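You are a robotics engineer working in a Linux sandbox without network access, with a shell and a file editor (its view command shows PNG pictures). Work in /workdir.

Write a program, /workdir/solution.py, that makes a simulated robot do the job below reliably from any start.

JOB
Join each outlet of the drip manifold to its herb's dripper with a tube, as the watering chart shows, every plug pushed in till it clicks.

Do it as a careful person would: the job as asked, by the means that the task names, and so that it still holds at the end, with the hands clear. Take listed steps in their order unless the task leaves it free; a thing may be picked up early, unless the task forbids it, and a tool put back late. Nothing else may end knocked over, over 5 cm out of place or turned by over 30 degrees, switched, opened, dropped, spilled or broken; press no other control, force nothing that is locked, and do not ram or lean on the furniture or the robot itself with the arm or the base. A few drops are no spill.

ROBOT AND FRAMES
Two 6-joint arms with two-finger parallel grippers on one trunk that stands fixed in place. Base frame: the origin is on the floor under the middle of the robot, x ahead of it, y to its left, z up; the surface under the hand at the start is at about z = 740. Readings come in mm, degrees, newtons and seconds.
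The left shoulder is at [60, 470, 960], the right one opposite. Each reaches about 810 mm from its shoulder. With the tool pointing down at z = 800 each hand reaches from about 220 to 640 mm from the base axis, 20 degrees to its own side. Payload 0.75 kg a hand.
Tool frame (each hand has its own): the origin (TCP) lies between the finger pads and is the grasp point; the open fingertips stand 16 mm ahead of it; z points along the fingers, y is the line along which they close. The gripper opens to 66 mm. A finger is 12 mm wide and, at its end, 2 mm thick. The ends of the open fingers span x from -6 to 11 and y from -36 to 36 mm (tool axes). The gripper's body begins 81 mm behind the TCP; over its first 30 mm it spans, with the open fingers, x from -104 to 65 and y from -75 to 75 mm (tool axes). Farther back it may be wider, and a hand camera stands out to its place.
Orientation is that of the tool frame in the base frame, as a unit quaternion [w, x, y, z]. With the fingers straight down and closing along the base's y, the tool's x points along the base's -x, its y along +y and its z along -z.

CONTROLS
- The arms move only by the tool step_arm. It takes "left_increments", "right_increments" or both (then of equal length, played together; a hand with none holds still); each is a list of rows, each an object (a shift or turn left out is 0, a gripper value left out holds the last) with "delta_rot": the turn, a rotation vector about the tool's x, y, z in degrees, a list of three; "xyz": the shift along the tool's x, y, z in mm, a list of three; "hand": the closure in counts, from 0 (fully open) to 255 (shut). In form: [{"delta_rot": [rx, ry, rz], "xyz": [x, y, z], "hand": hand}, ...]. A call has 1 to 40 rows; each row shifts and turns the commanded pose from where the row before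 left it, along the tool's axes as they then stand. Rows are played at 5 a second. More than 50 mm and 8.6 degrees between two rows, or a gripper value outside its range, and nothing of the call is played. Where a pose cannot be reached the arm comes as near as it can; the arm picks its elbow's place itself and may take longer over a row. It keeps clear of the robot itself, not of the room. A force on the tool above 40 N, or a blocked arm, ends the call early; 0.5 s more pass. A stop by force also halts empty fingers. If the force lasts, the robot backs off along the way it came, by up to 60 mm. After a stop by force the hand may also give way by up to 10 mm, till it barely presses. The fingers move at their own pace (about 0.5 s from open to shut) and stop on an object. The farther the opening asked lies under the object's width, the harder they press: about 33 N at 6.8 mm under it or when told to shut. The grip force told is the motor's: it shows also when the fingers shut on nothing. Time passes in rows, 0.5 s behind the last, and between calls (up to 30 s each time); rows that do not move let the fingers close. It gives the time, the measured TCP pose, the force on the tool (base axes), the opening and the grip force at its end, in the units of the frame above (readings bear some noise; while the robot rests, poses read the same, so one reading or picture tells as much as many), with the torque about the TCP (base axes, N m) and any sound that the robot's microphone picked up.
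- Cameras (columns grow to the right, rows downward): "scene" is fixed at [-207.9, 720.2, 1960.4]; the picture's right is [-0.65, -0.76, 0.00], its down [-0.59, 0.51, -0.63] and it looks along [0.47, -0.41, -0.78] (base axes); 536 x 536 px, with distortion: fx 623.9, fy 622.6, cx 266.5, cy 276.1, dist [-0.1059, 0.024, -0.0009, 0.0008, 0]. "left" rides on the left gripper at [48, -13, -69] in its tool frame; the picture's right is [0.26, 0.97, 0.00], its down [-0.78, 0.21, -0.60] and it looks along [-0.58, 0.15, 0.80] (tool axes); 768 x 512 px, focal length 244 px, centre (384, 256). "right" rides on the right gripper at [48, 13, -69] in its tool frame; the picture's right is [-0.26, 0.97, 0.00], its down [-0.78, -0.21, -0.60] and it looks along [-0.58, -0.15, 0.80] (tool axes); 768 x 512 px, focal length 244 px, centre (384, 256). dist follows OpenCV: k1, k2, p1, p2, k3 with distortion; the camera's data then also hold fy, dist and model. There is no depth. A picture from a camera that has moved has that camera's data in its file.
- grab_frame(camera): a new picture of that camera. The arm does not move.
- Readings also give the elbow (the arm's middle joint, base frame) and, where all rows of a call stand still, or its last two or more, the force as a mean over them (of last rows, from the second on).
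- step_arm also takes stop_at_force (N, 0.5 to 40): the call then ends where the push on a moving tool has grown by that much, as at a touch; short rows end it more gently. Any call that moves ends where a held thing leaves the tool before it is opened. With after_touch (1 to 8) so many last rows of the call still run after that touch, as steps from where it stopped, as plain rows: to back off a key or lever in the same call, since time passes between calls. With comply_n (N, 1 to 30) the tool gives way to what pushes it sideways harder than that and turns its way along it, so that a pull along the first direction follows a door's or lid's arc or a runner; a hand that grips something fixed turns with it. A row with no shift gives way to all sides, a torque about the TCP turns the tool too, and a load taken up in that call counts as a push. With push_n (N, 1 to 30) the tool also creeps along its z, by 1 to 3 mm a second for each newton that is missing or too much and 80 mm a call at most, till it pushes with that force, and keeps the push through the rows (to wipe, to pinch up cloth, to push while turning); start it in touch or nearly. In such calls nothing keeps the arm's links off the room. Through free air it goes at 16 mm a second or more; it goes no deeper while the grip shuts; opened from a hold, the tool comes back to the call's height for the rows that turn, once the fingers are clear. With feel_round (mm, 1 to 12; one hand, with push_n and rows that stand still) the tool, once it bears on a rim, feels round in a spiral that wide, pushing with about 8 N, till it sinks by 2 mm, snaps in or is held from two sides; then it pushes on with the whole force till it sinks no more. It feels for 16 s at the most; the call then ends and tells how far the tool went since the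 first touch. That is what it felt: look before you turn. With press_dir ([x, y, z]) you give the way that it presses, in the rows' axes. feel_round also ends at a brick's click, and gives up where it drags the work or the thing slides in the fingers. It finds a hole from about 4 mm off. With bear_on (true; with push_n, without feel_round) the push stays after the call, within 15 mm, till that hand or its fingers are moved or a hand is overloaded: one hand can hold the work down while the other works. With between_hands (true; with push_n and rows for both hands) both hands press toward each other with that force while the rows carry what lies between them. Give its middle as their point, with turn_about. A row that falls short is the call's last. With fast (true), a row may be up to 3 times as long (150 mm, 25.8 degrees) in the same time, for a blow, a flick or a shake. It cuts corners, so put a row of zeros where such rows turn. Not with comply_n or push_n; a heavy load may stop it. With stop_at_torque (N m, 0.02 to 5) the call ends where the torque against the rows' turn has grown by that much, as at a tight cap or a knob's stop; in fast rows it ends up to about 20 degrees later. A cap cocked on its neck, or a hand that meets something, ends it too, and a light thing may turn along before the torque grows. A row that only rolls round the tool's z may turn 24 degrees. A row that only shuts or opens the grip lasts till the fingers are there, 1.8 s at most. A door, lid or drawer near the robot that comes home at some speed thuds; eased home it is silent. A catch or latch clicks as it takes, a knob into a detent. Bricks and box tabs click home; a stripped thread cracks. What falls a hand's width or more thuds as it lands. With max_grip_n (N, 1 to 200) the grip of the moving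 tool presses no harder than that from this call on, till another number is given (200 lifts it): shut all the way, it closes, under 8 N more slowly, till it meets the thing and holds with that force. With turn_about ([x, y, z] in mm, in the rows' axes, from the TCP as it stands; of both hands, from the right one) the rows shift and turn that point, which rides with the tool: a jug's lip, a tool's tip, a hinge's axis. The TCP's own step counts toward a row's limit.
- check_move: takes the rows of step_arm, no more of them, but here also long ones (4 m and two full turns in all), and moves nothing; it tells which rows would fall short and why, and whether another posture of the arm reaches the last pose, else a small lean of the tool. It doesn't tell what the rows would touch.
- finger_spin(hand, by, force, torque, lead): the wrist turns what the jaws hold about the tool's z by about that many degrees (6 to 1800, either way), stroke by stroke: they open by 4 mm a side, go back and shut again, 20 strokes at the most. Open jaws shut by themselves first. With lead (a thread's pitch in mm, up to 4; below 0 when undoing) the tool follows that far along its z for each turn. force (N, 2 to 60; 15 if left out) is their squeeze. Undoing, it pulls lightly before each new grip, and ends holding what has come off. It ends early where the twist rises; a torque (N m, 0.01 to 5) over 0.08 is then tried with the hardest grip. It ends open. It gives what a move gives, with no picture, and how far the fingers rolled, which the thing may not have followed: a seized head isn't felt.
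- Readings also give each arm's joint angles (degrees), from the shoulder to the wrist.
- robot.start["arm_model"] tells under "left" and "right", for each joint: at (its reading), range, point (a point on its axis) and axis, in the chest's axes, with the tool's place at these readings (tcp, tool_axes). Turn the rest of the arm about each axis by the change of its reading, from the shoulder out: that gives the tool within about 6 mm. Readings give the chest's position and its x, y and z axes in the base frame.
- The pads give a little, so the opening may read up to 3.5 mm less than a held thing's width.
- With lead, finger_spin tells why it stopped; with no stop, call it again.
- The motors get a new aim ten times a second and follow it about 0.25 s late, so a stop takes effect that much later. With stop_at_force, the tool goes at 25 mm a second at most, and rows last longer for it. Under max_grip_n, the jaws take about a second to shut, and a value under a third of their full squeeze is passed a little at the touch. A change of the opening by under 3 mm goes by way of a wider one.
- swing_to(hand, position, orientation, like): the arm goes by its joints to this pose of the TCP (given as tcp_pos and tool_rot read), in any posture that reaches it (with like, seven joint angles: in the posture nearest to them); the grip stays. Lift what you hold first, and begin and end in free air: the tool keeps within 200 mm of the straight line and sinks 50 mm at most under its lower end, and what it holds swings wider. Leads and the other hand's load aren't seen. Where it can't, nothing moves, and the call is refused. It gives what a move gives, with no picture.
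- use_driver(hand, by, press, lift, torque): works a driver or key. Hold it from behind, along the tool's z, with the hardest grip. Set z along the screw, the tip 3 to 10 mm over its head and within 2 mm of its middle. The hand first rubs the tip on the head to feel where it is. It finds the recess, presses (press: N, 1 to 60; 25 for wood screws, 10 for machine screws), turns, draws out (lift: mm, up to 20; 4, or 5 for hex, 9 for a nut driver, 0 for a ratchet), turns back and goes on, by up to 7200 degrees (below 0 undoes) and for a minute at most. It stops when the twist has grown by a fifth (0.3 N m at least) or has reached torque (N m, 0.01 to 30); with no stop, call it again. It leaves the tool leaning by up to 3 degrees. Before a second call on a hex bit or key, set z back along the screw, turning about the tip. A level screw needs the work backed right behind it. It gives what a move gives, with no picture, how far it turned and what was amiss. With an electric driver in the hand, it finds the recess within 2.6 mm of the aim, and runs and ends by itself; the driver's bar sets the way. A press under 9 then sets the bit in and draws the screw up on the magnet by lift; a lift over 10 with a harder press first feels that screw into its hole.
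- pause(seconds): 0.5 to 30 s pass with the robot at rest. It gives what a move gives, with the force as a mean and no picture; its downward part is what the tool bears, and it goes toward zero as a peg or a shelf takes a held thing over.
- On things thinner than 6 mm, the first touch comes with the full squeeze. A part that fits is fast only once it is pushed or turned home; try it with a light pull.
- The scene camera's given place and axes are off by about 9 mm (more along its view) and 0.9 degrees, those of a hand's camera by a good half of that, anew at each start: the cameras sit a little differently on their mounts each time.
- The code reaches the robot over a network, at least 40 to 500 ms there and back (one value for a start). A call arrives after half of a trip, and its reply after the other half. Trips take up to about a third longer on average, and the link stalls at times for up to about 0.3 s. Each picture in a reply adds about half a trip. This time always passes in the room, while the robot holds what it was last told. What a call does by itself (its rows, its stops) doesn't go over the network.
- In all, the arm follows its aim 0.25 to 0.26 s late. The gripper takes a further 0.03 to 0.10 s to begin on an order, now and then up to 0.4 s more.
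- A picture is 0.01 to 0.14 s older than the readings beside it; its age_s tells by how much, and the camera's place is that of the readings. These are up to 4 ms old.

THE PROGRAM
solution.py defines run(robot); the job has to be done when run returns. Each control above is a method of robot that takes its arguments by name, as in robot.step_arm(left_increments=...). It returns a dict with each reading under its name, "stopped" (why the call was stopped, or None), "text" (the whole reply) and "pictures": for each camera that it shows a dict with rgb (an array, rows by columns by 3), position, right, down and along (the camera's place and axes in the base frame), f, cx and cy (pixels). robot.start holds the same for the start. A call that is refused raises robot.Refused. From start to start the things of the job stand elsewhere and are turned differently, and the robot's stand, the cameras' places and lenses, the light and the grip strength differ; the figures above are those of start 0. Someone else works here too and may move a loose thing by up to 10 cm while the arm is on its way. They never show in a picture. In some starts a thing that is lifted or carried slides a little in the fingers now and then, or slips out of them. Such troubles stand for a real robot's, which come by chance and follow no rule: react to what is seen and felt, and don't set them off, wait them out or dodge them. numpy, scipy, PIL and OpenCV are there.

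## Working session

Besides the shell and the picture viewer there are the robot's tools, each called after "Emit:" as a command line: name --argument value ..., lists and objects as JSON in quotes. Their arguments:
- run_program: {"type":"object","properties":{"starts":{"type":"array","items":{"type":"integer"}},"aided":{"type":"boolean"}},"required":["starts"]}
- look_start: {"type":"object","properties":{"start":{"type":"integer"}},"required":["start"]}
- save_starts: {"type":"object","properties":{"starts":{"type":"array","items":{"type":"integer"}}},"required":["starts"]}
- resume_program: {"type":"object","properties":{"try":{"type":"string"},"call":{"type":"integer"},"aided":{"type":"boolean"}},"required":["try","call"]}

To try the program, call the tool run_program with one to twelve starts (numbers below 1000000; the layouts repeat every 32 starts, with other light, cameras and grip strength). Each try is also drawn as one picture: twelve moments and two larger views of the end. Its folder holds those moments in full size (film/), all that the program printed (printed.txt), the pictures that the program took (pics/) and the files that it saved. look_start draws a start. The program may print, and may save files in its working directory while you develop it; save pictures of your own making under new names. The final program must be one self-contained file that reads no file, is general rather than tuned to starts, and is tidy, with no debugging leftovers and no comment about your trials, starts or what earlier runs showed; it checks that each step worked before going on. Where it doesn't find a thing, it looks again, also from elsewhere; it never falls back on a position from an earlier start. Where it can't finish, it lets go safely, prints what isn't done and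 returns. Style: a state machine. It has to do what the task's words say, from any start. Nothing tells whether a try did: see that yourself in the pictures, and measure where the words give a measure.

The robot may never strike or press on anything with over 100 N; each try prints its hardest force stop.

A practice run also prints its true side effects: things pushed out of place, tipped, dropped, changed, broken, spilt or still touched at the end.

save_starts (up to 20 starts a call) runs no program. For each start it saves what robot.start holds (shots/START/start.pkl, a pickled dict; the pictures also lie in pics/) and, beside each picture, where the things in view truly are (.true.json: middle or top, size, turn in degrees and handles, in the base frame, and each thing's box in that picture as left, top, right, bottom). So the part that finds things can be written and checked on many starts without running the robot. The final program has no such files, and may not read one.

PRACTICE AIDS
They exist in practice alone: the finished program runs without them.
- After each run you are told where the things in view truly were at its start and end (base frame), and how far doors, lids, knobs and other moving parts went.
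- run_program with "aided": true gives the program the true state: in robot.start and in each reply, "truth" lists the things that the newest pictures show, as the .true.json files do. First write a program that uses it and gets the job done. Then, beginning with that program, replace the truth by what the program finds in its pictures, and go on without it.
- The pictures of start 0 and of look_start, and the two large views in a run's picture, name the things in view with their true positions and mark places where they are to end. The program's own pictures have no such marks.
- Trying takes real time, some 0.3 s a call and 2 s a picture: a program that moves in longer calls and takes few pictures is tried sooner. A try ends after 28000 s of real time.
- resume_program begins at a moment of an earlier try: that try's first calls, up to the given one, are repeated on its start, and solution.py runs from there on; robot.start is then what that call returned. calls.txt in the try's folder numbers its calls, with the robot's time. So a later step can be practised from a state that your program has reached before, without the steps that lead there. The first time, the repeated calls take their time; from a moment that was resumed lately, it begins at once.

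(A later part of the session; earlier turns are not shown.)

```bash
cd /workdir/dev/src; sed -n 290,540p m_job.py; cat z_dev.py
```

```text
        arm, pick = self.search()
        for gap, reach in ((90, 60), (25, 12)):
            arm.move(pick.pose(gap))
            picks = self.picks_in(arm.look(), pick.plug.middle, reach)
            if not picks and gap == 90:
                raise Setback("the tube is not where it was")
            pick = min(picks, default=pick, key=lambda new: new.cost + norm(new.point - pick.point) / 20)
        arm.open_to(pick.opening)
        arm.settle(*pick.pose(12), tolerance=1.5)
        for _ in range(3):
            arm.move(pick.pose(-12), step=3, stop_at_force=6)
            if (arm.position + FINGER_TIP * arm.axes[:, 2])[2] < TABLE_Z + 3:
                break
        arm.open_to(0)
        arm.load, arm.by_plug = pick.plug.seen_from(*arm.pose), False
        if not arm.holds:
            raise Setback("the fingers have not shut on one tube")
        risen = first_reachable(arm, (shifted(pick.pose(0), [-back, 0, 200]) for back in (20, 60, 120)), 0)
        high = first_reachable(arm, ((np.array([330, risen[0][1], height]), pointing(-25 * arm.sign, 30))
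                                     for height in (1170, 1130, 1090)), 0)
        arm.move(pick.pose(40), risen, high, step=30)
        self.require_hold(arm)
        self.repeats = 0
        return State.PRESENT

    def present(self):
        """The hand that holds the tube lets the next plug hang where the other hand can take it."""
        giver = self.loaded[0]
        if self.plugged:
            outlet, dripper = self.outlets.sockets()[self.outlet], self.drippers.sockets()[self.links[self.outlet]]
            pitch = 75 - np.degrees(np.arctan2(12.5 - giver.load.middle[2], giver.load.middle[0]))
            axes = pointing(-65 * giver.sign, pitch)
            place = np.array([outlet[0] - 65, 0.65 * dripper[1] + 0.35 * outlet[1], 915])
            pose = first_reachable(giver, ((place + [0, giver.sign * aside, 0] - axes @ giver.load.middle, axes)
                                           for aside in range(0, 200, 15)), 0)
            self.hanging = Plug(pose[0] + axes @ giver.load.middle, -UP)
            above = first_reachable(giver, (shifted(pose, [0, giver.sign * aside, 90])
                                            for aside in range(0, 100, 15)), 0)
            giver.move(above, pose, step=25)
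        else:
            pose = high_pose(giver)
            self.hanging = Plug(pose[0] + 60 * heading(-35 * giver.sign) - 220 * UP, -UP)
            giver.move(pose, step=30)
        self.require_hold(giver)
        return State.TAKE

    def swap(self):
        """The hand with the plug goes up and the other lets the tube go, so that its plug hangs."""
        upper, lower = sorted(self.loaded, key=lambda arm: arm.by_plug, reverse=True)
        travel(*({arm: (np.array([x, y * arm.sign, z]), pointing(-45 * arm.sign, 40))
                  for arm, (x, y, z) in zip((upper, lower), places)}
                 for places in (((330, 70, 1050), (305, 120, 1130)), ((305, 40, 1170), (330, 110, 1030)))), step=25)
        self.require_hold(upper)
        lower.open_to(50)
        park(lower)
        return State.PRESENT

    def take(self):
        """The free hand grips the hanging plug, which it has seen from two sides."""
        giver = self.loaded[0]
        arm, plug = giver.partner, self.hanging
        grip, _ = next(approaches(arm, ideal_grips(), *self.socket_for(arm)), (ideal_grips()[0], None))
        azimuth = -75 * arm.sign

        def side_pose(gap):
            return first_reachable(arm, (upright(grip, plug.middle - gap * heading(side), side)
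                                         for side in azimuth - arm.sign * np.array([25, 18, -25])), 0)

        arm.open_to(FULL_OPENING)
        for shift in ((0, 0, 35), (-45, 0, 65), (20, 0, 85), (-30, 0, 0)):
            arm.move(shifted(side_pose(130), shift))
            self.require_hold(giver)
            found = [seen for seen in plugs_in_air(arm.look(), plug, 60 if self.plugged else 130)
                     if seen.middle[2] > 865]
            if found:
                plug = found[0]
                break
        else:
            raise Setback("no hanging plug is found")
        arm.move(side_pose(55), step=25)
        views = [sight_still_plug(arm, Plug(plug.middle, unit(2 * plug.axis - UP)), 50)]
        for gap in (25, 0, 0, 0, 0):
            arm.move(take_pose(arm, grip, merged(views), azimuth, gap), step=15)
            views = [views[0], sight_plug(arm, merged(views), 30)]
            plug = merged(views)
            if gap:
                arm.open_to(44)
            elif norm((plug.seen_from(*arm.pose).middle - grip.middle) * [1, 0.5, 1]) < 3:
                break
        else:
            raise Setback("the plug does not come between the fingers")
        expected = plug.seen_from(*arm.pose)
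        arm.open_to(0)
        expected = Plug(expected.middle * [1, 0, 1], unit(expected.axis * [1, 0, 1]))
        arm.load, arm.by_plug = plug_in_hand(arm.look(), expected), True
        if not arm.holds:
            raise Setback("the fingers have not shut on the plug")
        if self.plugged:
            giver.open_to(36)
            park(giver)
        self.repeats = 0
        return self.next_step()

    def way_to(self, arm, row, number, azimuth, start):
        """Places on the way from start to near a socket, round the tubes that are plugged in."""
        top = row.sockets()[number]
        near = top + (75 * UP - 45 * heading(azimuth) if row is self.drippers else 90 * UP - 30 * heading(azimuth))
        if norm((start - top)[:2]) < 70 and start[2] < near[2] + 30:
            return [near]
        if row is self.outlets:
            return [np.array([top[0] - 75, near[1], max(near[2] + 15, start[2] - 40)]), near]
        taken = [each.sockets()[n][1] for each in (self.outlets, self.drippers) for n in each.taken]
        aside = arm.sign * max(arm.sign * y + 60 for y in taken + [top[1] - 20 * arm.sign])
        return [np.array([self.outlets.middle[0] - 70, aside, 950]), np.array([near[0], aside, 925]), near]

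    def carry(self):
        """The plug is brought near its socket; a hand that holds the other end comes along."""
        arms = self.loaded
        arm = arms[0]
        row, number = self.socket_for(arm)
        azimuth = self.azimuth_for(arm)
        if len(arms) == 1:
            park(arm.partner)
        legs = []
        if len(arms) == 2 and arms[1].position[2] < arm.position[2]:
            legs.append({arms[1]: shifted(arms[1].pose, [0, 70 * arms[1].sign, 30])})
        pitch = 38 - 9 * self.repeats if row is self.outlets else None
        for place in self.way_to(arm, row, number, azimuth, arm.load.carried_by(*arm.pose).middle):
            if row is self.outlets:
                place = place - 15 * self.repeats * heading(azimuth)
            legs.append({arm: upright(arm.load, place, azimuth, pitch),
                         **{escort: escort_pose(escort, place) for escort in arms[1:]}})
        travel(*legs, step=25)
        self.require_hold(*arms)
        return State.INSERT

    def insert(self):
        """The hand pushes its plug into the socket till it clicks, and lets go."""
        arm = self.loaded[0]
        row, number = self.socket_for(arm)
        pictures = [arm.look()]
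        arm.load = plug_in_hand(pictures[0], arm.load)
        if row is self.outlets:
            before = row.sockets()[number]
            follow_manifold(pictures[0], row)
            if norm(row.sockets()[number] - before) > 20:
                return State.CARRY
        azimuth = self.azimuth_for(arm)
        top = socket_top(pictures, row, row.sockets()[number], 10)

        def over(height, back=0):
            return upright(arm.load, top + (STEM_TIP + height) * UP - back * heading(azimuth), azimuth)

        arm.move(over(20, 12), step=15)
        pictures.append(arm.look())
        self.require_hold(arm)
        arm.load = plug_in_hand(pictures[-1], arm.load)
        top = socket_top(pictures, row, top, 8)
        for tolerance in (1.5, 2, 3):
            arm.move(over(14), over(5), step=6)
            arm.poise(-UP)
            if norm((arm.load.carried_by(*arm.pose).along(STEM_TIP) - top)[:2]) < tolerance:
                break
            arm.move(over(20, 12), step=15)
        else:
            raise Setback(f"the plug does not come to rest over the {row.name}")
        reply = play({arm: [{}] * 5}, push_n=15, feel_round=6, press_dir=(arm.axes.T @ -UP).tolist())
        arm.aim = arm.joints.copy()
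        if "snap" not in str(reply.get("heard")):
            arm.move(shifted(arm.pose, 40 * UP), step=10)
            arm.load.quality = 0
            raise Setback("the plug has not clicked")
        row.taken.add(number)
        self.repeats = 0
        arm.open_to(row.finger_room)
        arm.move(shifted(arm.pose, 12 * UP - 40 * heading(azimuth)), step=10)
        arm.move(shifted(arm.pose, 40 * UP - 60 * heading(azimuth)))
        return self.next_step()

    def recover(self):
        """Hands that have lost their hold get out of the way, and the work goes on from there."""
        self.inserter.rest(1)
        for arm in (self.inserter, self.holder):
            if not arm.holds:
                arm.open_to(max(arm.opening, 27))
                park(arm)
        state = self.next_step()
        if state is State.CARRY and not self.grips_well(self.loaded[0]):
            return State.LET_GO if self.plugged else State.REGRIP
        return state

    def regrip(self):
        """A plug that has turned or slid too far in the fingers is let hang, to be taken anew."""
        arm, escort = self.loaded
        azimuth, front = -60 * arm.sign, np.array([340, 35 * arm.sign, 1000])
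        way = self.way_to(arm, *self.socket_for(arm), azimuth, front)
        way = way[-2::-1] if arm.position[0] > way[0][0] + 30 else []
        travel(*({arm: upright(arm.load, place, azimuth, 50), escort: escort_pose(escort, place)} for place in way),
               {arm: upright(arm.load, front, azimuth, 50), escort: high_pose(escort)}, step=25)
        arm.open_to(44)
        park(arm)
        return State.PRESENT

    def let_go(self):
        """Lays down what the hands hold, to begin this tube anew or to leave it undone."""
        self.repeats = 0
        for arm in self.loaded:
            y = 50 + 300 * arm.sign
            if self.plugged or len(self.loaded) == 2:
                y = arm.position[1]
            else:
                arm.move((np.array([330, y, 1100]), pointing(-25 * arm.sign, 30)),
                         (np.array([520, y, 960]), pointing(-15 * arm.sign, 25)), step=30)
            if len(self.loaded) == 1:
                arm.move((np.array([335, y, 805]), pointing(-25 * arm.sign, 20)), step=20)
            arm.open_to(36)
            park(arm)
        if self.setbacks >= MOST_SETBACKS:
            if self.outlet is None:
                return State.DONE
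            self.abandoned.add(self.outlet)
            self.outlet = None
        return State.RECOVER

    def check(self):
        """Looks whether every plug still sits in its socket; links that have come apart are redone."""
        self.checks += 1
        rows = self.outlets, self.drippers
        unseen = {(row, number) for row in rows for number in row.taken}
        x, y = self.outlets.middle
        for arm in (self.left, self.right):
            park(arm.partner)
            arm.open_to(FULL_OPENING)
            for view in (((x - 100, y + 60 * arm.sign, 900), -15 * arm.sign, 35),
                         ((x - 20, y + 230 * arm.sign, 1000), -50 * arm.sign, 25)):
                arm.move(view_pose(view))
                picture = arm.look()
                unseen = {(row, number) for row, number in unseen if not sits_in(picture, row.sockets()[number])}
        park(self.right)
        print("unseen", [(row.name, number) for row, number in unseen])
        return State.DONE


def run(robot):
    Job(robot).run()


# ---- development wrapper (not part of the final program)
import pickle, traceback, sys, time as _time
np.set_printoptions(precision=1, suppress=True, linewidth=200)
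RESUME = None
STOP_CALL, STOP_SETBACKS = 700, 4
_OUT = open('out.txt', 'w'); _LOG = []; _N = [0, 0, 0.0]; _T0 = _time.time()
def say(*a): _OUT.write(' '.join(map(str, a)) + '\n'); _OUT.flush()
_print = print
def print(*a): _print(f'[{_N[0]} t={_N[2]:.0f}]', *a); say('!!', *a)
class _Proxy:
    def __init__(s, r): s.r, s.start, s.Refused, s.truth = r, r.start, r.Refused, None
    def __getattr__(s, n):
        f = getattr(s.r, n)
        def g(**k):
            r = f(**k); _N[0] += 1
            if n == 'grab_frame':
                _N[1] += 1; s.truth = r.get('truth')
            else:
                _N[2] = r['time']; t = f'{_N[0]} t={r["time"]:.0f}'
                for side in ('left', 'right'):
                    if side + '_increments' in k:
                        t += f" {side[0]}{len(k[side + '_increments'])} {np.array(r[side + '_tcp_pos']).round().astype(int)} F={np.array(r[side + '_wrist_force']).round().astype(int)} w={r[side + '_gripper_width']}"
                extra = [l for l in r['text'].split('\n') if not l.startswith(('time', 'left_', 'right_', 'chest', 'left joints', 'right joints'))]
                say(t, *extra)
                if r.get('heard') and not ('push_n' in k and r['heard'] in ('snap', ['snap'])): _print(f"[{_N[0]}] heard", r.get('heard'))
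            return r
        return g
def _plain(v):
    if isinstance(v, Plug): return ('Plug', v.__dict__)
    return v
def _rich(v):
    return Plug(**v[1]) if isinstance(v, tuple) and v and isinstance(v[0], str) else v
def _state(job):
    d = {k: v for k, v in job.__dict__.items() if k not in ('robot', 'steps', 'advance', 'left', 'right', 'holder', 'inserter', 'outlets', 'drippers')}
    return dict(job={k: _plain(v) for k, v in d.items()}, arms={a.side: {k: _plain(v) for k, v in a.__dict__.items() if k not in ('robot', 'partner')} for a in (job.left, job.right)},
                rows=[(r.middle, r.azimuth, set(r.taken)) for r in (job.outlets, job.drippers)], holder=job.holder and job.holder.side)
def _restore(job, d):
    for k, v in d['job'].items(): setattr(job, k, _rich(v))
    for a in (job.left, job.right): a.__dict__.update({k: _rich(v) for k, v in d['arms'][a.side].items()})
    for r, v in zip((job.outlets, job.drippers), d['rows']): r.middle, r.azimuth, r.taken = v
    if d['holder']: job.holder, job.inserter = (job.left, job.right) if d['holder'] == 'left' else (job.right, job.left)
def _spy(name, fmt):
    f = globals()[name]
    def g(*a, **k):
        r = f(*a, **k); say('   ', name, fmt(r, *a, **k)); return r
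    globals()[name] = g
_pl = lambda p: f'{p.middle} {np.round(p.axis * 100).astype(int)} q={p.quality:.2f}'
_spy('plugs_in_air', lambda r, *a: '; '.join(map(_pl, r)) + ' exp ' + _pl(a[1]))
_spy('merged', lambda r, *a: _pl(r))
_spy('plug_in_hand', lambda r, *a: ' exp '.join(f'{r.middle} pitch {np.degrees(np.arctan2(r.axis[0], r.axis[2])):.0f} q={r.quality:.2f}' for r in (r, a[1])))
_TOP = []
_spy('socket_top', lambda r, *a: _TOP.insert(0, r) or f'{r} moved {r - a[2]}')
_spy('follow_manifold', lambda r, *a: f'{a[1].middle} {a[1].azimuth:.1f} {np.array(r)}')
_spy('plan_pick', lambda r, *a: _pl(a[2]) + (f' -> {r.point} tail {r.tail} open {r.opening} cost {r.cost:.1f} z {np.round(r.axes[:, 2] * 100)}' if r else ' none'))
_spy('calibrate_joints', lambda r, *a: f'n={len(r)} med={np.median(r):.2f} ' + ' '.join(str(x.offsets) for x in a[0]) + ' ' + ' '.join(f'{x.middle} {x.azimuth:.0f}' for x in a[1]))
_spy('match_labels', lambda r, *a: r)
def run(robot):
    rb = _Proxy(robot); job = Job(rb); state = State.SURVEY; states = {}
    look, settle = Arm.look, Arm.settle
    def look2(s):
        p = look(s); say(f'{_N[0]} PIC {_N[1] - 1} {s.side}', *[(*map(int, t['centre']), t['tilt']) for t in rb.truth or [] if t['name'] == 'tube plug' and t['centre'][2] > 845])
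        _LOG.append(dict(call=_N[0], side=s.side, joints=p.joints, opening=p.opening, focal=p.focal, centre=p.centre, truth=rb.truth)); return p
    def settle2(s, position, axes, *a, **k):
        settle(s, position, axes, *a, **k); say('    settled', s.position - position)
    Arm.look, Arm.settle = look2, settle2
    real_play = play
    def play2(rows, **k):
        a = next(iter(rows))
        if 'push_n' not in k: return real_play(rows, **k)
        tip = lambda: a.load.carried_by(*a.pose).along(STEM_TIP) - _TOP[0]
        t0 = tip(); r = real_play(rows, **k); t1 = tip(); h = about_z(azimuth_of(a.axes[:, 2]))
        say('    PUSH', a.side[0], 'd' if _TOP[0][2] > 805 else 'o', 'snap' if 'snap' in str(r.get('heard')) else '----', 'before', t0 @ h, 'after', t1 @ h, a.load.middle, round(a.load.pitch), 'az', round(azimuth_of(a.axes[:, 2]))); return r
    globals()['play'] = play2
    if RESUME:
        name, d = pickle.load(open(f'/workdir/runs/{RESUME[0]}/log.pkl', 'rb'))[1][RESUME[1]]
        _restore(job, d); state = State[name]; _N[0] = RESUME[1]
    advance = job.advance
    def advance2(state):
        if _N[0] > STOP_CALL or job.setbacks > STOP_SETBACKS: return State.DONE
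        states[_N[0]] = (state.name, pickle.loads(pickle.dumps(_state(job))))
        say(f'== {state.name} call {_N[0]} outlet {job.outlet} real {_time.time() - _T0:.0f}'); return advance(state)
    job.advance = advance2
    try:
        job.run(state)
    except Exception:
        say(traceback.format_exc()); _print(traceback.format_exc()[-600:])
    states[10 ** 6] = ('DONE', _state(job))
    _print('taken', sorted(job.outlets.taken), sorted(job.drippers.taken), f'calls {_N[0]} pics {_N[1]} t {_N[2]:.0f} real {_time.time() - _T0:.0f}')
    pickle.dump((_LOG, states), open('log.pkl', 'wb'))
```

```bash
cd /workdir/dev; cat ed.py off.py m4.py lg.py top.py; ls ../runs | tail -30; cat probe4.py | head -150
```

```text
def sub(f,a,b):
    f='/workdir/dev/src/'+f; s=open(f).read(); assert s.count(a)==1,(f,a,s.count(a)); open(f,'w').write(s.replace(a,b))
def cut(f,a,b,new):
    """replace from the start of a up to the start of b (None: the end)"""
    f='/workdir/dev/src/'+f; s=open(f).read(); assert s.count(a)==1,(f,a,s.count(a)); i=s.index(a); j=len(s) if b is None else s.index(b,i+1); open(f,'w').write(s[:i]+new+s[j:])
# offline harness
import pickle,glob,os,sys,time,numpy as np
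np.set_printoptions(precision=2,suppress=True,linewidth=200)
for f in sorted(glob.glob('/workdir/dev/src/[a-y]_*.py')): exec(compile(open(f).read(),f,'exec'))
class Fake:
    def __init__(s,start): s.start=start
    def grab_frame(s,camera): return {'pictures':{camera:s.pic}}
def survey(s,run='018'):
    rb=Fake(pickle.load(open(f'/workdir/shots/{s}/start.pkl','rb'))); A={k:Arm(rb,k) for k in('left','right')}; P=[]
    first={k:Picture(A[k],rb.start['pictures'][k]) for k in A}
    for d in pickle.load(open(f'/workdir/runs/{run}_start{s}/d.pkl','rb')):
        a=A[d['side']]; a.take_readings(d['reading']); rb.pic=d['pic']; p=a.look(); p.truth=d['truth']; P.append(p)
    calibrate_mount(A['left'],[first['left'],P[0],P[1]]); calibrate_mount(A['right'],[first['right'],P[6],P[7]])
    for k,ii in (('left',(0,1)),('right',(6,7))):
        calibrate_colours(A[k],[P[i] for i in ii])
        for i,p in enumerate(P):
            if p.arm is A[k] and i not in ii: p.rgb*=A[k].colour_gains
    for p in P: p.place()
    return A,P
def show(ims,n,sc=1,name='m'):
    ims=[np.clip(i,0,255).astype(np.uint8) for i in ims]; ims=[cv2.cvtColor(i,cv2.COLOR_GRAY2BGR) if i.ndim==2 else i[...,::-1] for i in ims]
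    h=max(i.shape[0] for i in ims); w=max(i.shape[1] for i in ims); ims=[cv2.copyMakeBorder(np.ascontiguousarray(i),0,h-i.shape[0]+2,0,w-i.shape[1]+2,0) for i in ims]
    while len(ims)%n: ims.append(ims[0]*0)
    m=np.vstack([np.hstack(ims[i:i+n]) for i in range(0,len(ims),n)])
    cv2.imwrite(f'/workdir/dev/{name}.png',cv2.resize(m,None,fx=sc,fy=sc,interpolation=cv2.INTER_AREA if sc<1 else cv2.INTER_CUBIC))
def calibrated(s,run='018',idx=(9,2,3,5,8,10,0,1,6,7)):
    A,P=survey(s,run); arms=list(A.values()); V=[P[i] for i in idx]
    O=outlet_row(); Dr=dripper_row()
    m=calibrate_joints(arms,[O,Dr],V)
    for p in P: p.place()
    return A,P,O,Dr,m
def cached(s):
    f=f'/workdir/dev/cal{s}.pkl'
    if not os.path.exists(f):
        A,P,O,Dr,m=calibrated(s)
        pickle.dump(({k:(a.offsets,a.tool_shift) for k,a in A.items()},(O.middle,O.azimuth,Dr.middle,Dr.azimuth)),open(f,'wb'))
    A,P=survey(s); c,r=pickle.load(open(f,'rb'))
    for k in A: A[k].offsets,A[k].tool_shift=c[k]
    for p in P: p.place()
    O=outlet_row(); Dr=dripper_row(); O.middle,O.azimuth,Dr.middle,Dr.azimuth=r
    return A,P,O,Dr
GOOD=(0,2,3,4,5,6,7,10,11)
class Run:
    """pictures of a dev run, with the calibration of its end"""
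    def __init__(s,name):
        s.dir=glob.glob(f'/workdir/runs/{name}')[0]; s.log,s.states=pickle.load(open(s.dir+'/log.pkl','rb'))
        s.files=[f for f in sorted(glob.glob(s.dir+'/pics/*.png'),key=lambda f:int(f.split('/')[-1].split('_')[0])) if '/000_' not in f]
        s.files=s.files[len(s.files)-len(s.log):]
        s.job=Job(Fake(pickle.load(open('/workdir/shots/0/start.pkl','rb')))); s.at(10**6)
    def at(s,call):
        d=s.states[max(k for k in s.states if k<=call)][1]; j=s.job
        for k,v in d['job'].items():
            if isinstance(v,tuple) and v and isinstance(v[0],str): v=Plug(**v[1]) if v[0]=='Plug' else State[v[1]]
            setattr(j,k,v)
        for a in (j.left,j.right): a.__dict__.update({k:Plug(**v[1]) if isinstance(v,tuple) and isinstance(v[0],str) else v for k,v in d['arms'][a.side].items()})
        for r,v in zip((j.outlets,j.drippers),d['rows']): r.middle,r.azimuth,r.taken=v
        if d['holder']: j.holder,j.inserter=(j.left,j.right) if d['holder']=='left' else (j.right,j.left)
        return j
    def pic(s,i):
        d=s.log[i]; a=getattr(s.job,d['side']); a.joints,a.opening=d['joints'],d['opening']
        p=Picture(a,dict(rgb=cv2.imread(s.files[i])[...,::-1],f=d['focal'],cx=d['centre'][0],cy=d['centre'][1]))
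        p.call=d['call']; p.truth=[t for t in d['truth'] or [] if t['name']=='tube plug']; return p
def draw(p,plug,sc=4,h=55):
    o=body_outline(plug,p); c=np.round(o.mean(0)).astype(int); c=np.clip(c,h,p.size-h)
    im=cv2.resize(p.rgb[c[1]-h:c[1]+h,c[0]-h:c[0]+h],None,fx=sc,fy=sc,interpolation=cv2.INTER_CUBIC)
    for q in (o-c+h+.5)*sc-.5: cv2.circle(im,tuple(np.round(q).astype(int).tolist()),1,(0,255,255),-1)
    return im[::-1,::-1]
import cv2,sys,numpy as np,glob
# m4.py ncols scale run:ordinal ...
n=int(sys.argv[1]); sc=float(sys.argv[2]); ims=[]
for a in sys.argv[3:]:
    if ':' in a: run,a=a.split(':')
    d=glob.glob(f'/workdir/runs/{run.replace("_","_start")}')[0]
    fs=[f for f in sorted(glob.glob(f'{d}/pics/*.png'),key=lambda f:int(f.split('/')[-1].split('_')[0])) if '/000_' not in f]
    im=cv2.imread(fs[int(a)])[::-1,::-1]
    im=cv2.resize(im,None,fx=sc,fy=sc,interpolation=cv2.INTER_AREA if sc<1 else cv2.INTER_CUBIC)
    cv2.putText(im,f'{run}:{a}',(5,20),0,0.6,(0,255,255),2); ims.append(im)
while len(ims)%n: ims.append(ims[0]*0)
cv2.imwrite('/workdir/dev/m.png',np.vstack([np.hstack(ims[i:i+n]) for i in range(0,len(ims),n)]))
import sys,re,glob
# lg.py run_start from to
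L=open(glob.glob('/workdir/runs/'+sys.argv[1].replace('_','_start'))[0]+'/out.txt').read().split('\n')
rs=[(int(a),int(b)) for a,b in zip(sys.argv[2::2],sys.argv[3::2])]; c=0
for l in L:
    m=re.match(r'(\d+) ',l)
    if m: c=int(m[1])
    if any(a<=c<=b for a,b in rs) and not re.match(r'\d+ t=\d+$',l):
        l=re.sub(r'stopped in row \d+ \(\w+ hand\): ','STOP ',l); l=re.sub(r'; the commanded pose.*','',l); l=re.sub(r'the \w+ tool went since the first touch','went',l); l=re.sub(r' +',' ',l).replace('[ ','[').replace('it sank and bears again, or is held from two sides','sank')
        print(l[:190])
exec(open('off.py').read())
ims=[]
for a in sys.argv[2:]:
    run,n=a.split(':'); R=Run(run.replace('_','_start')); p=R.pic(int(n)); y0=620 if p.arm.side=='left' else 20
    im,sh=p.flatten(np.array([740,y0,743.]),[0,-1.3,0],[-1.3,0,0],400,370); im=np.ascontiguousarray(im); cv2.putText(im,a,(5,20),0,0.6,(255,0,0),2); ims.append(im)
show(ims,int(sys.argv[1]),0.85)
020_start0
020_start3
021_start0
021_start3
022_start0
022_start3
022_start4
022_start5
023_start0
023_start1
023_start10
023_start11
023_start12
023_start2
023_start3
023_start5
023_start6
023_start7
023_start8
023_start9
024_start0
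024_start12
024_start3
024_start7
024_start9
025_start7
025_start9
026_start7
027_start7
028_start0


def run(robot):
    L, R = Arm(robot, "left"), Arm(robot, "right"); L.partner, R.partner = R, L
    travel({L: (np.array([340., 400, 1030]), pointing(-15, 15)), R: (np.array([340., -150, 1030]), pointing(25, 30))})
    out = open('out.txt', 'w')
    for az, pitch, z, y in product((0, 30), (30, 60, 90), (880, 970, 1060), (-40,)):
        line = f'az {az} pitch {pitch} z {z} y {y}: '
        for x in (340, 300, 260, 220, 180):
            p, a = np.array([x, y, z], float), pointing(az, pitch)
            p0, a0 = R.forward(R.aim)
            r = robot.check_move(right_increments=[{"xyz": (a0.T @ (p - p0)).tolist(), "delta_rot": turn_of(a0.T @ a).tolist()}])
            t = r['text']
            if x == 340 and z == 880 and az == 0: print(t[:400])
            if 'body' in t or 'short' in t or "can't" in t:
                line += f'x {x} wrist {np.round(p - 200 * a[:, 2])} ' + t[:160].replace('\n', ' '); break
        out.write(line + '\n')
    out.close()
```

View /workdir/start0/pics/000_scene.png

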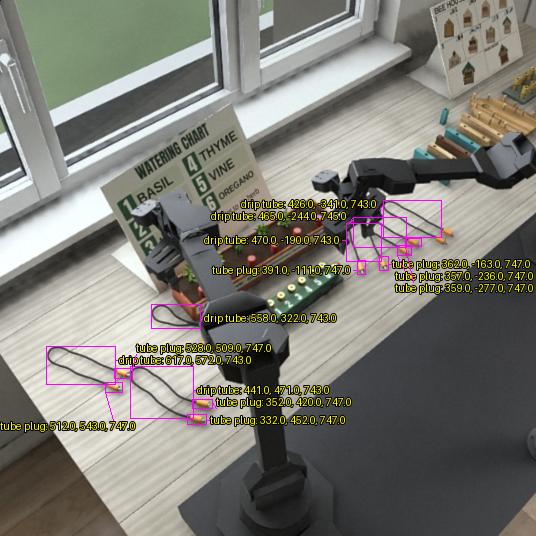

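```bash
cd /workdir/runs; for d in 023_*; do echo $d $(tail -1 $d/printed.txt); done; ls 023_start0 023_start0/film; cd ../dev; python lg.py 023_0 0 110 | head -150
```

```text
023_start0 taken [2, 5] [3, 4, 5] calls 293 pics 94 t 466 real 1639
023_start1 taken [2, 5] [3, 4] calls 298 pics 83 t 464 real 1539
023_start10 taken [0, 2, 4, 5] [1, 2, 3, 4, 5] calls 457 pics 132 t 771 real 2272
023_start11 taken [2, 5] [3, 4] calls 292 pics 93 t 404 real 1371
023_start12 taken [5] [3, 4] calls 198 pics 58 t 352 real 1137
023_start2 taken [0, 2, 3, 4, 5] [1, 2, 3, 4, 5] calls 546 pics 151 t 845 real 2445
023_start3 taken [0, 1, 2, 3, 4, 5] [0, 1, 2, 3, 4, 5] calls 548 pics 145 t 795 real 2312
023_start5 taken [0, 2, 3, 4, 5] [1, 2, 3, 4, 5] calls 494 pics 137 t 692 real 2094
023_start6 taken [5] [3, 4] calls 260 pics 85 t 366 real 1433
023_start7 taken [] [3] calls 157 pics 44 t 232 real 778
023_start8 taken [2, 4, 5] [2, 3, 4, 5] calls 372 pics 109 t 546 real 1890
023_start9 taken [2, 5] [3, 4, 5] calls 499 pics 155 t 840 real 2201
023_start0:
calls.txt
film
film.png
log.pkl
out.txt
pics
printed.txt
solution.py

023_start0/film:
00_0s.png
01_24s.png
02_47s.png
03_71s.png
04_105s.png
05_135s.png
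06_162s.png
07_203s.png
08_256s.png
09_318s.png
10_393s.png
11_466s.png
== SURVEY call 0 outlet None real 0
1 t=1 l1 [458 345 1022] F=[0 1 0] w=65.9 r1 [350 -11 955] F=[-2 -5 -1] w=65.9
2 t=3 l7 [380 419 999] F=[5 -1 0] w=65.9 r7 [379 -250 1000] F=[4 4 2] w=65.9
3 PIC 0 right
4 PIC 1 left
5 t=5 l3 [488 420 1000] F=[-4 -1 -1] w=65.9 r3 [488 -250 999] F=[-5 -2 -2] w=65.9
6 PIC 2 right
7 PIC 3 left
8 t=9 r10 [468 -120 929] F=[1 0 2] w=65.9
9 PIC 4 right
10 t=12 r8 [388 20 949] F=[-3 -6 -1] w=65.9
11 PIC 5 right
12 t=14 r4 [433 50 960] F=[-1 -5 0] w=65.9
13 PIC 6 right
14 t=16 r5 [371 10 888] F=[1 2 1] w=65.9
15 PIC 7 right
16 t=18 r4 [381 -2 958] F=[0 0 -3] w=65.9
17 PIC 8 right
18 t=22 r13 [339 -253 1031] F=[0 0 -2] w=65.9
19 t=24 l10 [469 250 929] F=[0 0 2] w=65.9
20 PIC 9 left
21 t=28 l12 [409 120 978] F=[-4 4 -2] w=65.9
22 PIC 10 left
23 t=30 l5 [441 112 958] F=[3 -4 0] w=65.9
24 PIC 11 left
25 t=32 l7 [373 130 891] F=[1 0 2] w=65.9
26 PIC 12 left
27 t=36 l14 [339 350 1028] F=[-3 1 -1] w=65.9
 calibrate_joints n=58 med=0.36 [-0.2 0.1 0.2 -1.9 0.6 0.5] [-0. -0.2 0.2 -2.2 -2.4 -5.9] [440.5 61.9] -90 [550.4 70. ] -93
 match_labels {0: 2, 1: 0, 2: 4, 3: 1, 4: 5, 5: 3}
== CHOOSE call 27 outlet None real 102
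== FETCH call 27 outlet 5 real 102
28 t=42 l1 [339 350 1028] F=[-3 1 -1] w=65.9
29 t=43 l3 [372 428 1000] F=[-4 0 -2] w=65.9
30 PIC 13 left
 plan_pick [342. 446. 746.9] [-84 -54 0] q=1.00 -> [390.8 472.9 742.8] tail 56.0 open 24.0 cost 0.0 z [0. 0. -100.]
 plan_pick [361.9 413.9 746.9] [-84 -54 0] q=1.00 -> [411.2 439.8 742.8] tail 56.0 open 24.0 cost 0.0 z [0. 0. -100.]
 plan_pick [484.1 308.3 746.8] [-88 47 0] q=0.89 none
 plan_pick [541. 500.9 746.8] [-92 -39 0] q=0.28 -> [592.2 523.5 742.6] tail 56.0 open 24.0 cost 2.9 z [0. 0. -100.]
31 t=46 l5 [387 479 849] F=[1 0 2] w=65.9
32 PIC 14 left
 plan_pick [341.3 448.1 746.5] [-85 -52 0] q=1.00 -> [390.1 474.9 742.8] tail 56.0 open 24.0 cost 0.0 z [0. 0. -100.]
 plan_pick [361.2 416.2 746.8] [-85 -52 -1] q=1.00 -> [410.5 441.9 743.1] tail 56.0 open 24.0 cost 0.0 z [0. 0. -100.]
33 t=47 l2 [386 481 785] F=[0 0 2] w=65.9
34 PIC 15 left
 plan_pick [340.7 448.3 747.3] [-85 -52 0] q=0.61 -> [389.5 475.1 743.1] tail 56.0 open 24.0 cost 1.6 z [0. 0. -100.]
35 t=49 l1 [385 481 783] F=[0 0 1] w=24.1
36 t=50 l1 [385 481 770] F=[1 1 2] w=24.1
 settled [0.1 0.5 -0.5]
37 t=52 l8 [382 480 756] F=[1 0 1] w=24.1 STOP the force on the tool changed by as much as was asked
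38 t=53 l1 [382 480 756] F=[0 0 0] w=3.7
39 t=57 l16 [320 481 1162] F=[0 -1 -2] w=3.7
== PRESENT call 39 outlet 5 real 158
40 t=61 l17 [305 5 1185] F=[-2 6 -4] w=3.7
== TAKE call 40 outlet 5 real 171
41 t=62 r1 [340 -252 1035] F=[-1 0 -1] w=65.9
42 t=66 r15 [377 -158 1020] F=[-4 -1 0] w=65.9
43 PIC 16 right (276, 17, 1134, 36) (354, -40, 968, 2)
 plugs_in_air [356.2 -48.7 971.4] [3 1 -100] q=0.94; [356.2 -48.7 971.4] [3 1 -100] q=0.94 exp [354.1 -34.4 975. ] [0 0 -100] q=1.00
44 t=68 r3 [365 -99 985] F=[-3 -3 -1] w=65.9
45 PIC 17 right (276, 17, 1134, 36) (354, -40, 968, 3)
 plugs_in_air [355.7 -46.5 970.9] [3 5 -100] q=0.94; [355.7 -46.5 970.9] [3 5 -100] q=0.94 exp [356.2 -48.7 971.4] [2 1 -100] q=1.00
47 PIC 18 right (276, 17, 1134, 36) (354, -40, 968, 3)
 plugs_in_air [355.7 -46.3 970.9] [3 3 -100] q=0.89; [355.7 -46.3 970.9] [3 3 -100] q=0.89 exp [356.2 -48.7 971.4] [2 1 -100] q=1.00
 merged [355.7 -46.3 970.9] [3 3 -100] q=1.00
48 t=71 r4 [348 -68 982] F=[4 4 -2] w=65.9
 merged [355.7 -46.3 970.9] [3 3 -100] q=1.00
49 PIC 19 right (276, 16, 1135, 36) (354, -40, 968, 3)
 plugs_in_air [355.6 -46.9 971.4] [3 3 -100] q=0.89; [355.6 -47. 971.4] [3 3 -100] q=0.86 exp [355.7 -46.3 970.9] [3 3 -100] q=1.00
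 merged [355.7 -46.6 971.2] [3 3 -100] q=1.00
50 t=73 r1 [350 -68 982] F=[3 2 -1] w=44.0
 merged [355.7 -46.6 971.2] [3 3 -100] q=1.00
51 t=74 r2 [356 -45 983] F=[-2 -3 -1] w=44.0
 merged [355.7 -46.6 971.2] [3 3 -100] q=1.00
52 PIC 20 right (276, 16, 1135, 35) (354, -40, 968, 3)
 plugs_in_air [355.6 -46.3 971. ] [3 3 -100] q=0.92; [355.6 -46.2 971. ] [3 3 -100] q=0.92 exp [355.7 -46.6 971.2] [3 3 -100] q=1.00
 merged [355.7 -46.1 970.9] [3 3 -100] q=1.00
53 t=76 r1 [357 -44 983] F=[-2 -3 1] w=12.6
54 PIC 21 right (276, 16, 1135, 35) (354, -40, 968, 3)
 plug_in_hand [4.7 0. 6.7] pitch 49 q=0.69 exp [4.5 0. 7.3] pitch 50 q=1.00
== CARRY call 54 outlet 5 real 230
55 t=80 l17 [471 61 1120] F=[5 -5 2] w=3.7 r17 [522 -2 905] F=[2 0 1] w=12.2
== INSERT call 55 outlet 5 real 243
56 PIC 22 right (449, 80, 1072, 36) (520, 3, 889, 1)
 plug_in_hand [4.9 -0. 7. ] pitch 48 q=0.61 exp [4.7 0. 6.7] pitch 49 q=0.69
 socket_top [549.3 35. 819. ] moved [0.8 1. -0. ]
57 t=82 r4 [540 29 873] F=[-5 -6 2] w=12.2
58 PIC 23 right (449, 82, 1072, 37) (539, 33, 858, 2)
 plug_in_hand [4.7 -0.2 8. ] pitch 50 q=0.58 exp [4.9 -0. 7. ] pitch 48 q=0.61
 socket_top [549.3 35. 819. ] moved [0. 0.1 0. ]
59 t=85 r6 [547 39 859] F=[0 1 2] w=12.2
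60 t=86 r1 [547 38 856] F=[-1 -1 2] w=12.2
61 t=97 r5 [549 36 843] F=[-4 -5 3] w=12.6 went: [-0.6, -1.0, -8.0] heard: snap STOP sank
 PUSH r d snap before [0.6 0.4 1.9] after [2.4 -0.8 -10.7] [4.7 -0.2 8. ] 50 az 58
62 t=98 r1 [550 36 843] F=[-3 -2 1] w=35.5
63 t=100 r5 [528 0 848] F=[4 3 -4] w=35.5
64 t=101 r2 [496 -49 888] F=[4 4 -1] w=35.5
== PRESENT call 64 outlet 5 real 322
65 t=105 l18 [389 16 954] F=[1 0 1] w=3.7
== TAKE call 65 outlet 5 real 335
66 t=106 r1 [494 -50 888] F=[2 3 -4] w=65.5
67 t=109 r7 [398 -112 967] F=[-1 0 -3] w=65.5
68 PIC 24 right (390, 25, 903, 20)
 plugs_in_air [391.9 34.5 899.7] [6 4 -100] q=0.83; [392. 30.7 901.2] [6 4 -100] q=0.81 exp [375.5 14. 915. ] [0 0 -100] q=1.00
69 t=111 r5 [398 -15 915] F=[-4 -3 2] w=65.5
70 PIC 25 right (390, 25, 902, 20)
 plugs_in_air [391.5 21.4 904.5] [7 20 -98] q=0.89; [391.5 21.4 904.5] [7 20 -98] q=0.89 exp [391.9 34.5 899.7] [4 3 -100] q=1.00
72 PIC 26 right (389, 25, 902, 21)
 plugs_in_air [391.4 21.1 904.2] [8 22 -97] q=0.83; [391.4 21. 904.3] [8 22 -97] q=0.83 exp [391.9 34.5 899.7] [4 3 -100] q=1.00
 merged [391.4 21.1 904.2] [8 22 -97] q=1.00
73 t=115 r6 [388 -4 908] F=[3 3 -2] w=65.5
 merged [391.4 21.1 904.2] [8 22 -97] q=1.00
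74 PIC 27 right (389, 25, 901, 21)
 plugs_in_air [392.1 17.4 904.8] [3 33 -94] q=0.89; [392.1 17.4 904.8] [3 32 -95] q=0.86 exp [391.4 21.1 904.2] [8 22 -97] q=1.00
 merged [392. 17. 904.8] [3 30 -95] q=1.00
75 t=116 r1 [388 -4 909] F=[4 4 -1] w=43.7
 merged [392. 17. 904.8] [3 30 -95] q=1.00
76 t=118 r2 [394 15 918] F=[-3 -3 1] w=43.7
 merged [392. 17. 904.8] [3 30 -95] q=1.00
77 PIC 28 right (389, 25, 901, 21)
 plugs_in_air [391.9 18.3 904.3] [3 31 -95] q=0.86; [391.9 18.3 904.3] [3 31 -95] q=0.86 exp [392. 17. 904.8] [3 30 -95] q=1.00
 merged [391.8 18.3 904.4] [3 30 -95] q=1.00
78 t=119 r1 [394 17 918] F=[-3 -3 2] w=12.6
79 PIC 29 right (388, 26, 901, 21)
 plug_in_hand [8.5 -0. 8.3] pitch 49 q=0.75 exp [8.2 -0. 8.8] pitch 50 q=1.00
80 t=121 l1 [388 16 950] F=[-1 2 0] w=35.1
81 t=126 l24 [339 359 1025] F=[-3 1 -1] w=35.5
== CARRY call 81 outlet 5 real 411
82 t=131 r17 [406 -23 890] F=[-2 -6 0] w=12.6
== INSERT call 82 outlet 5 real 424
83 PIC 30 right (407, -18, 877, 9)
 plug_in_hand [8.6 -0. 8.4] pitch 46 q=0.75 exp [8.5 -0. 8.3] pitch 49 q=0.75
 follow_manifold [440.5 61.9] -90.0 [5.2 3.4]
 socket_top [441. -23.1 789. ] moved [0.5 -0. 0. ]
84 t=133 r4 [426 -23 842] F=[2 1 1] w=12.6
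85 PIC 31 right
 plug_in_hand [8.6 -0.1 9. ] pitch 47 q=0.72 exp [8.6 -0. 8.4] pitch 46 q=0.75
 socket_top [441.2 -23.1 789.3] moved [0.2 0. 0.3]
86 t=135 r6 [437 -21 829] F=[-1 -3 2] w=12.6
87 t=136 r1 [437 -22 827] F=[-1 -2 1] w=12.6
88 t=137 r2 [424 -24 837] F=[3 6 0] w=12.6
89 t=139 r6 [437 -22 830] F=[-2 -3 2] w=12.6
90 t=140 r1 [438 -22 830] F=[1 1 2] w=12.6
91 t=141 r2 [424 -24 837] F=[3 6 0] w=12.6
92 t=143 r6 [437 -22 831] F=[-4 -4 2] w=12.6
93 t=144 r1 [437 -21 831] F=[0 0 1] w=12.6
94 t=150 r5 [438 -23 812] F=[-1 -2 1] w=12.6 went: [0.5, -1.0, -7.9] heard: snap STOP sank
 PUSH r o snap before [0.9 1.9 8.9] after [2.4 0.6 -10.3] [8.6 -0.1 9. ] 47 az 1
95 t=151 r1 [438 -22 811] F=[1 1 0] w=26.6
96 t=153 r5 [398 -25 820] F=[2 5 -3] w=26.6Exception ignored on flushing sys.stdout:
BrokenPipeError: [Errno 32] Broken pipe
```

View /workdir/runs/023_start3/film.png

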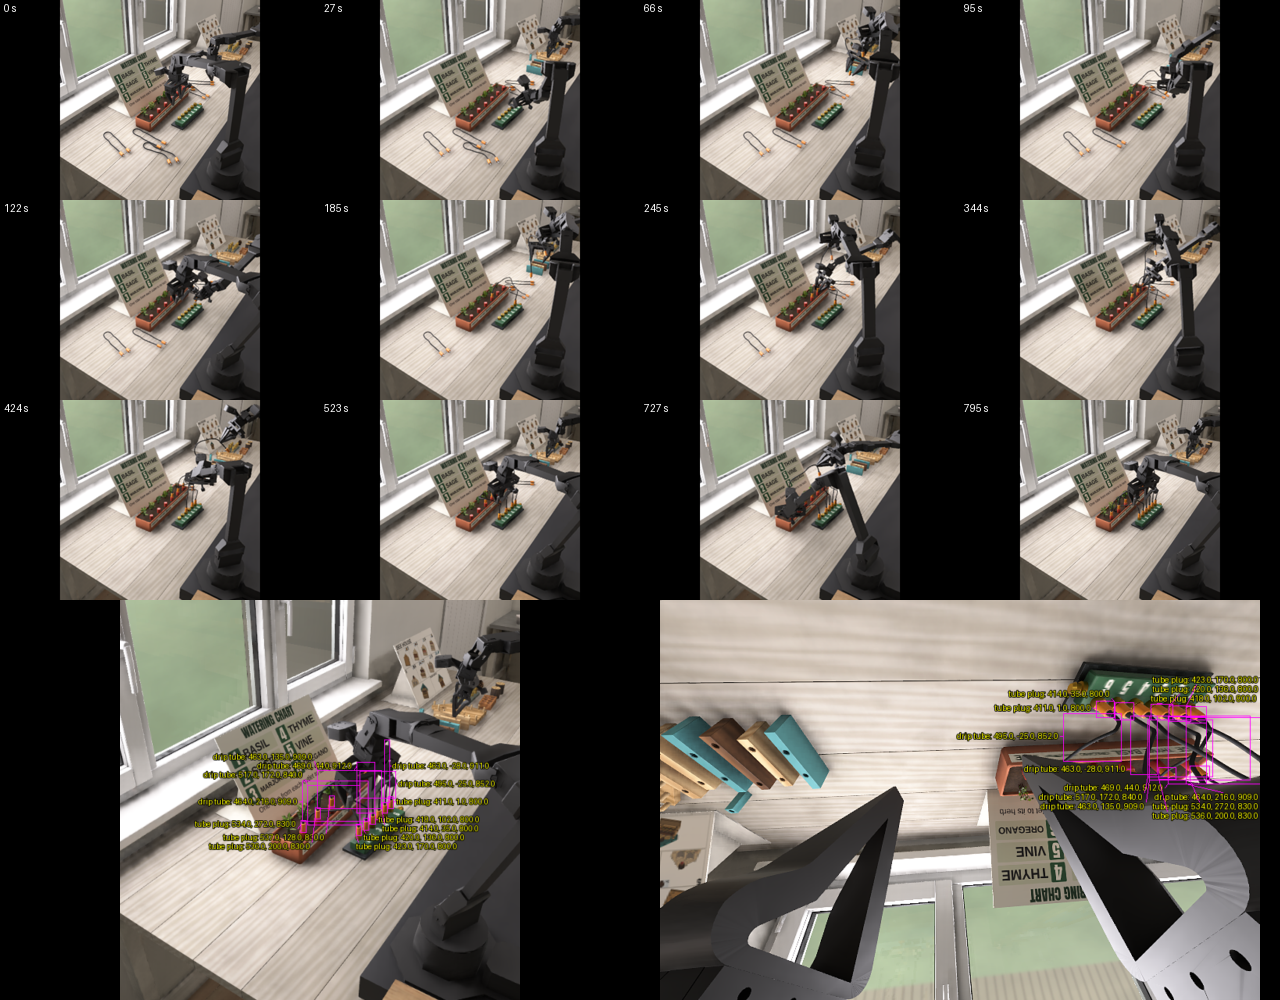

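```bash
cd /workdir/runs; cat 02[23]_*/printed.txt | sed 's/^\[[^]]*\] //' | sed 's/[0-9-]\+/N/g' | sort | uniq -c | sort -rn | head -40; grep -n "slipped" 02[0-3]_*/printed.txt; cat ../shots/0/pics/*scene*.true.json | head -c 1500
```

```text
     54 Not done: outlet N is not joined to its dripper.
     21 push  [N.N, N.N, N.N] snap
     21 TAKE: the hanging plug is not seen
     17 INSERT: the plug has not clicked
     10 INSERT: the plug does not come to rest over the outlet
      8 TAKE: the fingers have not shut on the plug
      8 TAKE: no hanging plug is found
      6 push  [N.N, N.N, N.N] None
      6 INSERT: the outlets are not clearly in sight
      6 FETCH: the tube is not where it was
      5 FETCH: the fingers have not shut on one tube
      4 TAKE: the right arm does not reach outlet N
      4 FETCH: the right arm has no way to [ N.   N. N.]
      3 taken [N, N, N, N, N] [N, N, N, N, N] calls N pics N t N real N
      3 TAKE: the plug does not come between the fingers
      3 SURVEY: the outlets and drippers are not all in sight
      3 INSERT: the plug does not get to its socket as it sits in the right hand
      3 CARRY: the right arm has no way to [N.  N. N.]
      2 taken [N] [N, N] calls N pics N t N real N
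      2 taken [N, N] [N, N] calls N pics N t N real N
      2 taken [N, N] [N, N, N] calls N pics N t N real N
      2 heard thud
      2 UNPLUG: a move was stopped: stopped in row N (right hand): the force on the tool passed its limit at N N (the readings are from after the stop); the commanded pose is now the measured one
      2 INSERT: the plug is not clearly seen between the fingers
      2 INSERT: the outlet is not where it was
      1 unseen [('dripper', N), ('dripper', N)]
      1 taken [] [] calls N pics N t N real N
      1 taken [] [N] calls N pics N t N real N
      1 taken [N] [N] calls N pics N t N real N
      1 taken [N, N, N] [N, N, N] calls N pics N t N real N
      1 taken [N, N, N] [N, N, N, N] calls N pics N t N real N
      1 taken [N, N, N, N] [N, N, N, N, N] calls N pics N t N real N
      1 taken [N, N, N, N, N, N] [N, N, N, N, N, N] calls N pics N t N real N
      1 heard pop
      1 PRESENT: a move was stopped: stopped in row N (right hand): the force on the tool passed its limit at N N (the readings are from after the stop); the commanded pose is now the measured one
      1 LET_GO: the right arm has no way to [N. N. N.]
      1 LET_GO: a move was stopped: stopped in row N (left hand): the force on the tool passed its limit at N N (the readings are from after the stop) (hand on the other arm); the commanded pose is now the measured one
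      1 INSERT: the right arm does not reach dripper N
      1 INSERT: the plug does not come to rest over the dripper
      1 INSERT: the dripper is not where it was
{"time_s": 0.0, "things": [{"name": "drip tube", "centre": [558.0, 322.0, 743.0], "corners": [[476.0, 274.0, 747.0], [481.0, 272.0, 746.0], [632.0, 343.0, 742.0], [618.0, 367.0, 742.0]], "top_z": 747.0, "box": [151, 304, 200, 328]}, {"name": "tube plug", "centre": [476.0, 317.0, 747.0], "size": [14.0, 14.0, 42.0], "yaw": -117.0, "tilt": 90, "foot_top_z": [740.0, 754.0]}, {"name": "tube plug", "centre": [459.0, 283.0, 747.0], "size": [14.0, 14.0, 42.0], "yaw": -117.0, "tilt": 90, "foot_top_z": [740.0, 754.0]}, {"name": "drip tube", "centre": [441.0, 471.0, 743.0], "corners": [[348.0, 462.0, 747.0], [368.0, 430.0, 747.0], [522.0, 475.0, 742.0], [514.0, 499.0, 742.0]], "top_z": 747.0, "box": [130, 366, 193, 418]}, {"name": "tube plug", "centre": [332.0, 452.0, 747.0], "size": [14.0, 14.0, 42.0], "yaw": -57.0, "tilt": 90, "foot_top_z": [740.0, 754.0], "box": [187, 414, 206, 424]}, {"name": "tube plug", "centre": [352.0, 420.0, 747.0], "size": [14.0, 14.0, 42.0], "yaw": -57.0, "tilt": 90, "foot_top_z": [740.0, 754.0], "box": [192, 399, 212, 408]}, {"name": "drip tube", "centre": [617.0, 572.0, 743.0], "corners": [[529.0, 551.0, 747.0], [546.0, 517.0, 747.0], [694.0, 595.0, 742.0], [681.0, 617.0, 742.0]], "top_z": 747.0, "box": [46, 346, 115, 384]}, {"name": "tube plug", "centre": [512.0, 543.0, 747.0], "size": [14.0, 14.0, 42.0], "yaw": -64.0, "tilt": 90, "foot_top_z": [740.0, 754.0], "box": [105, 382, 122, 392]}, {"name": "tube plug", "centre": [528.0, 509.0, 747.0], "size": [14.
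```

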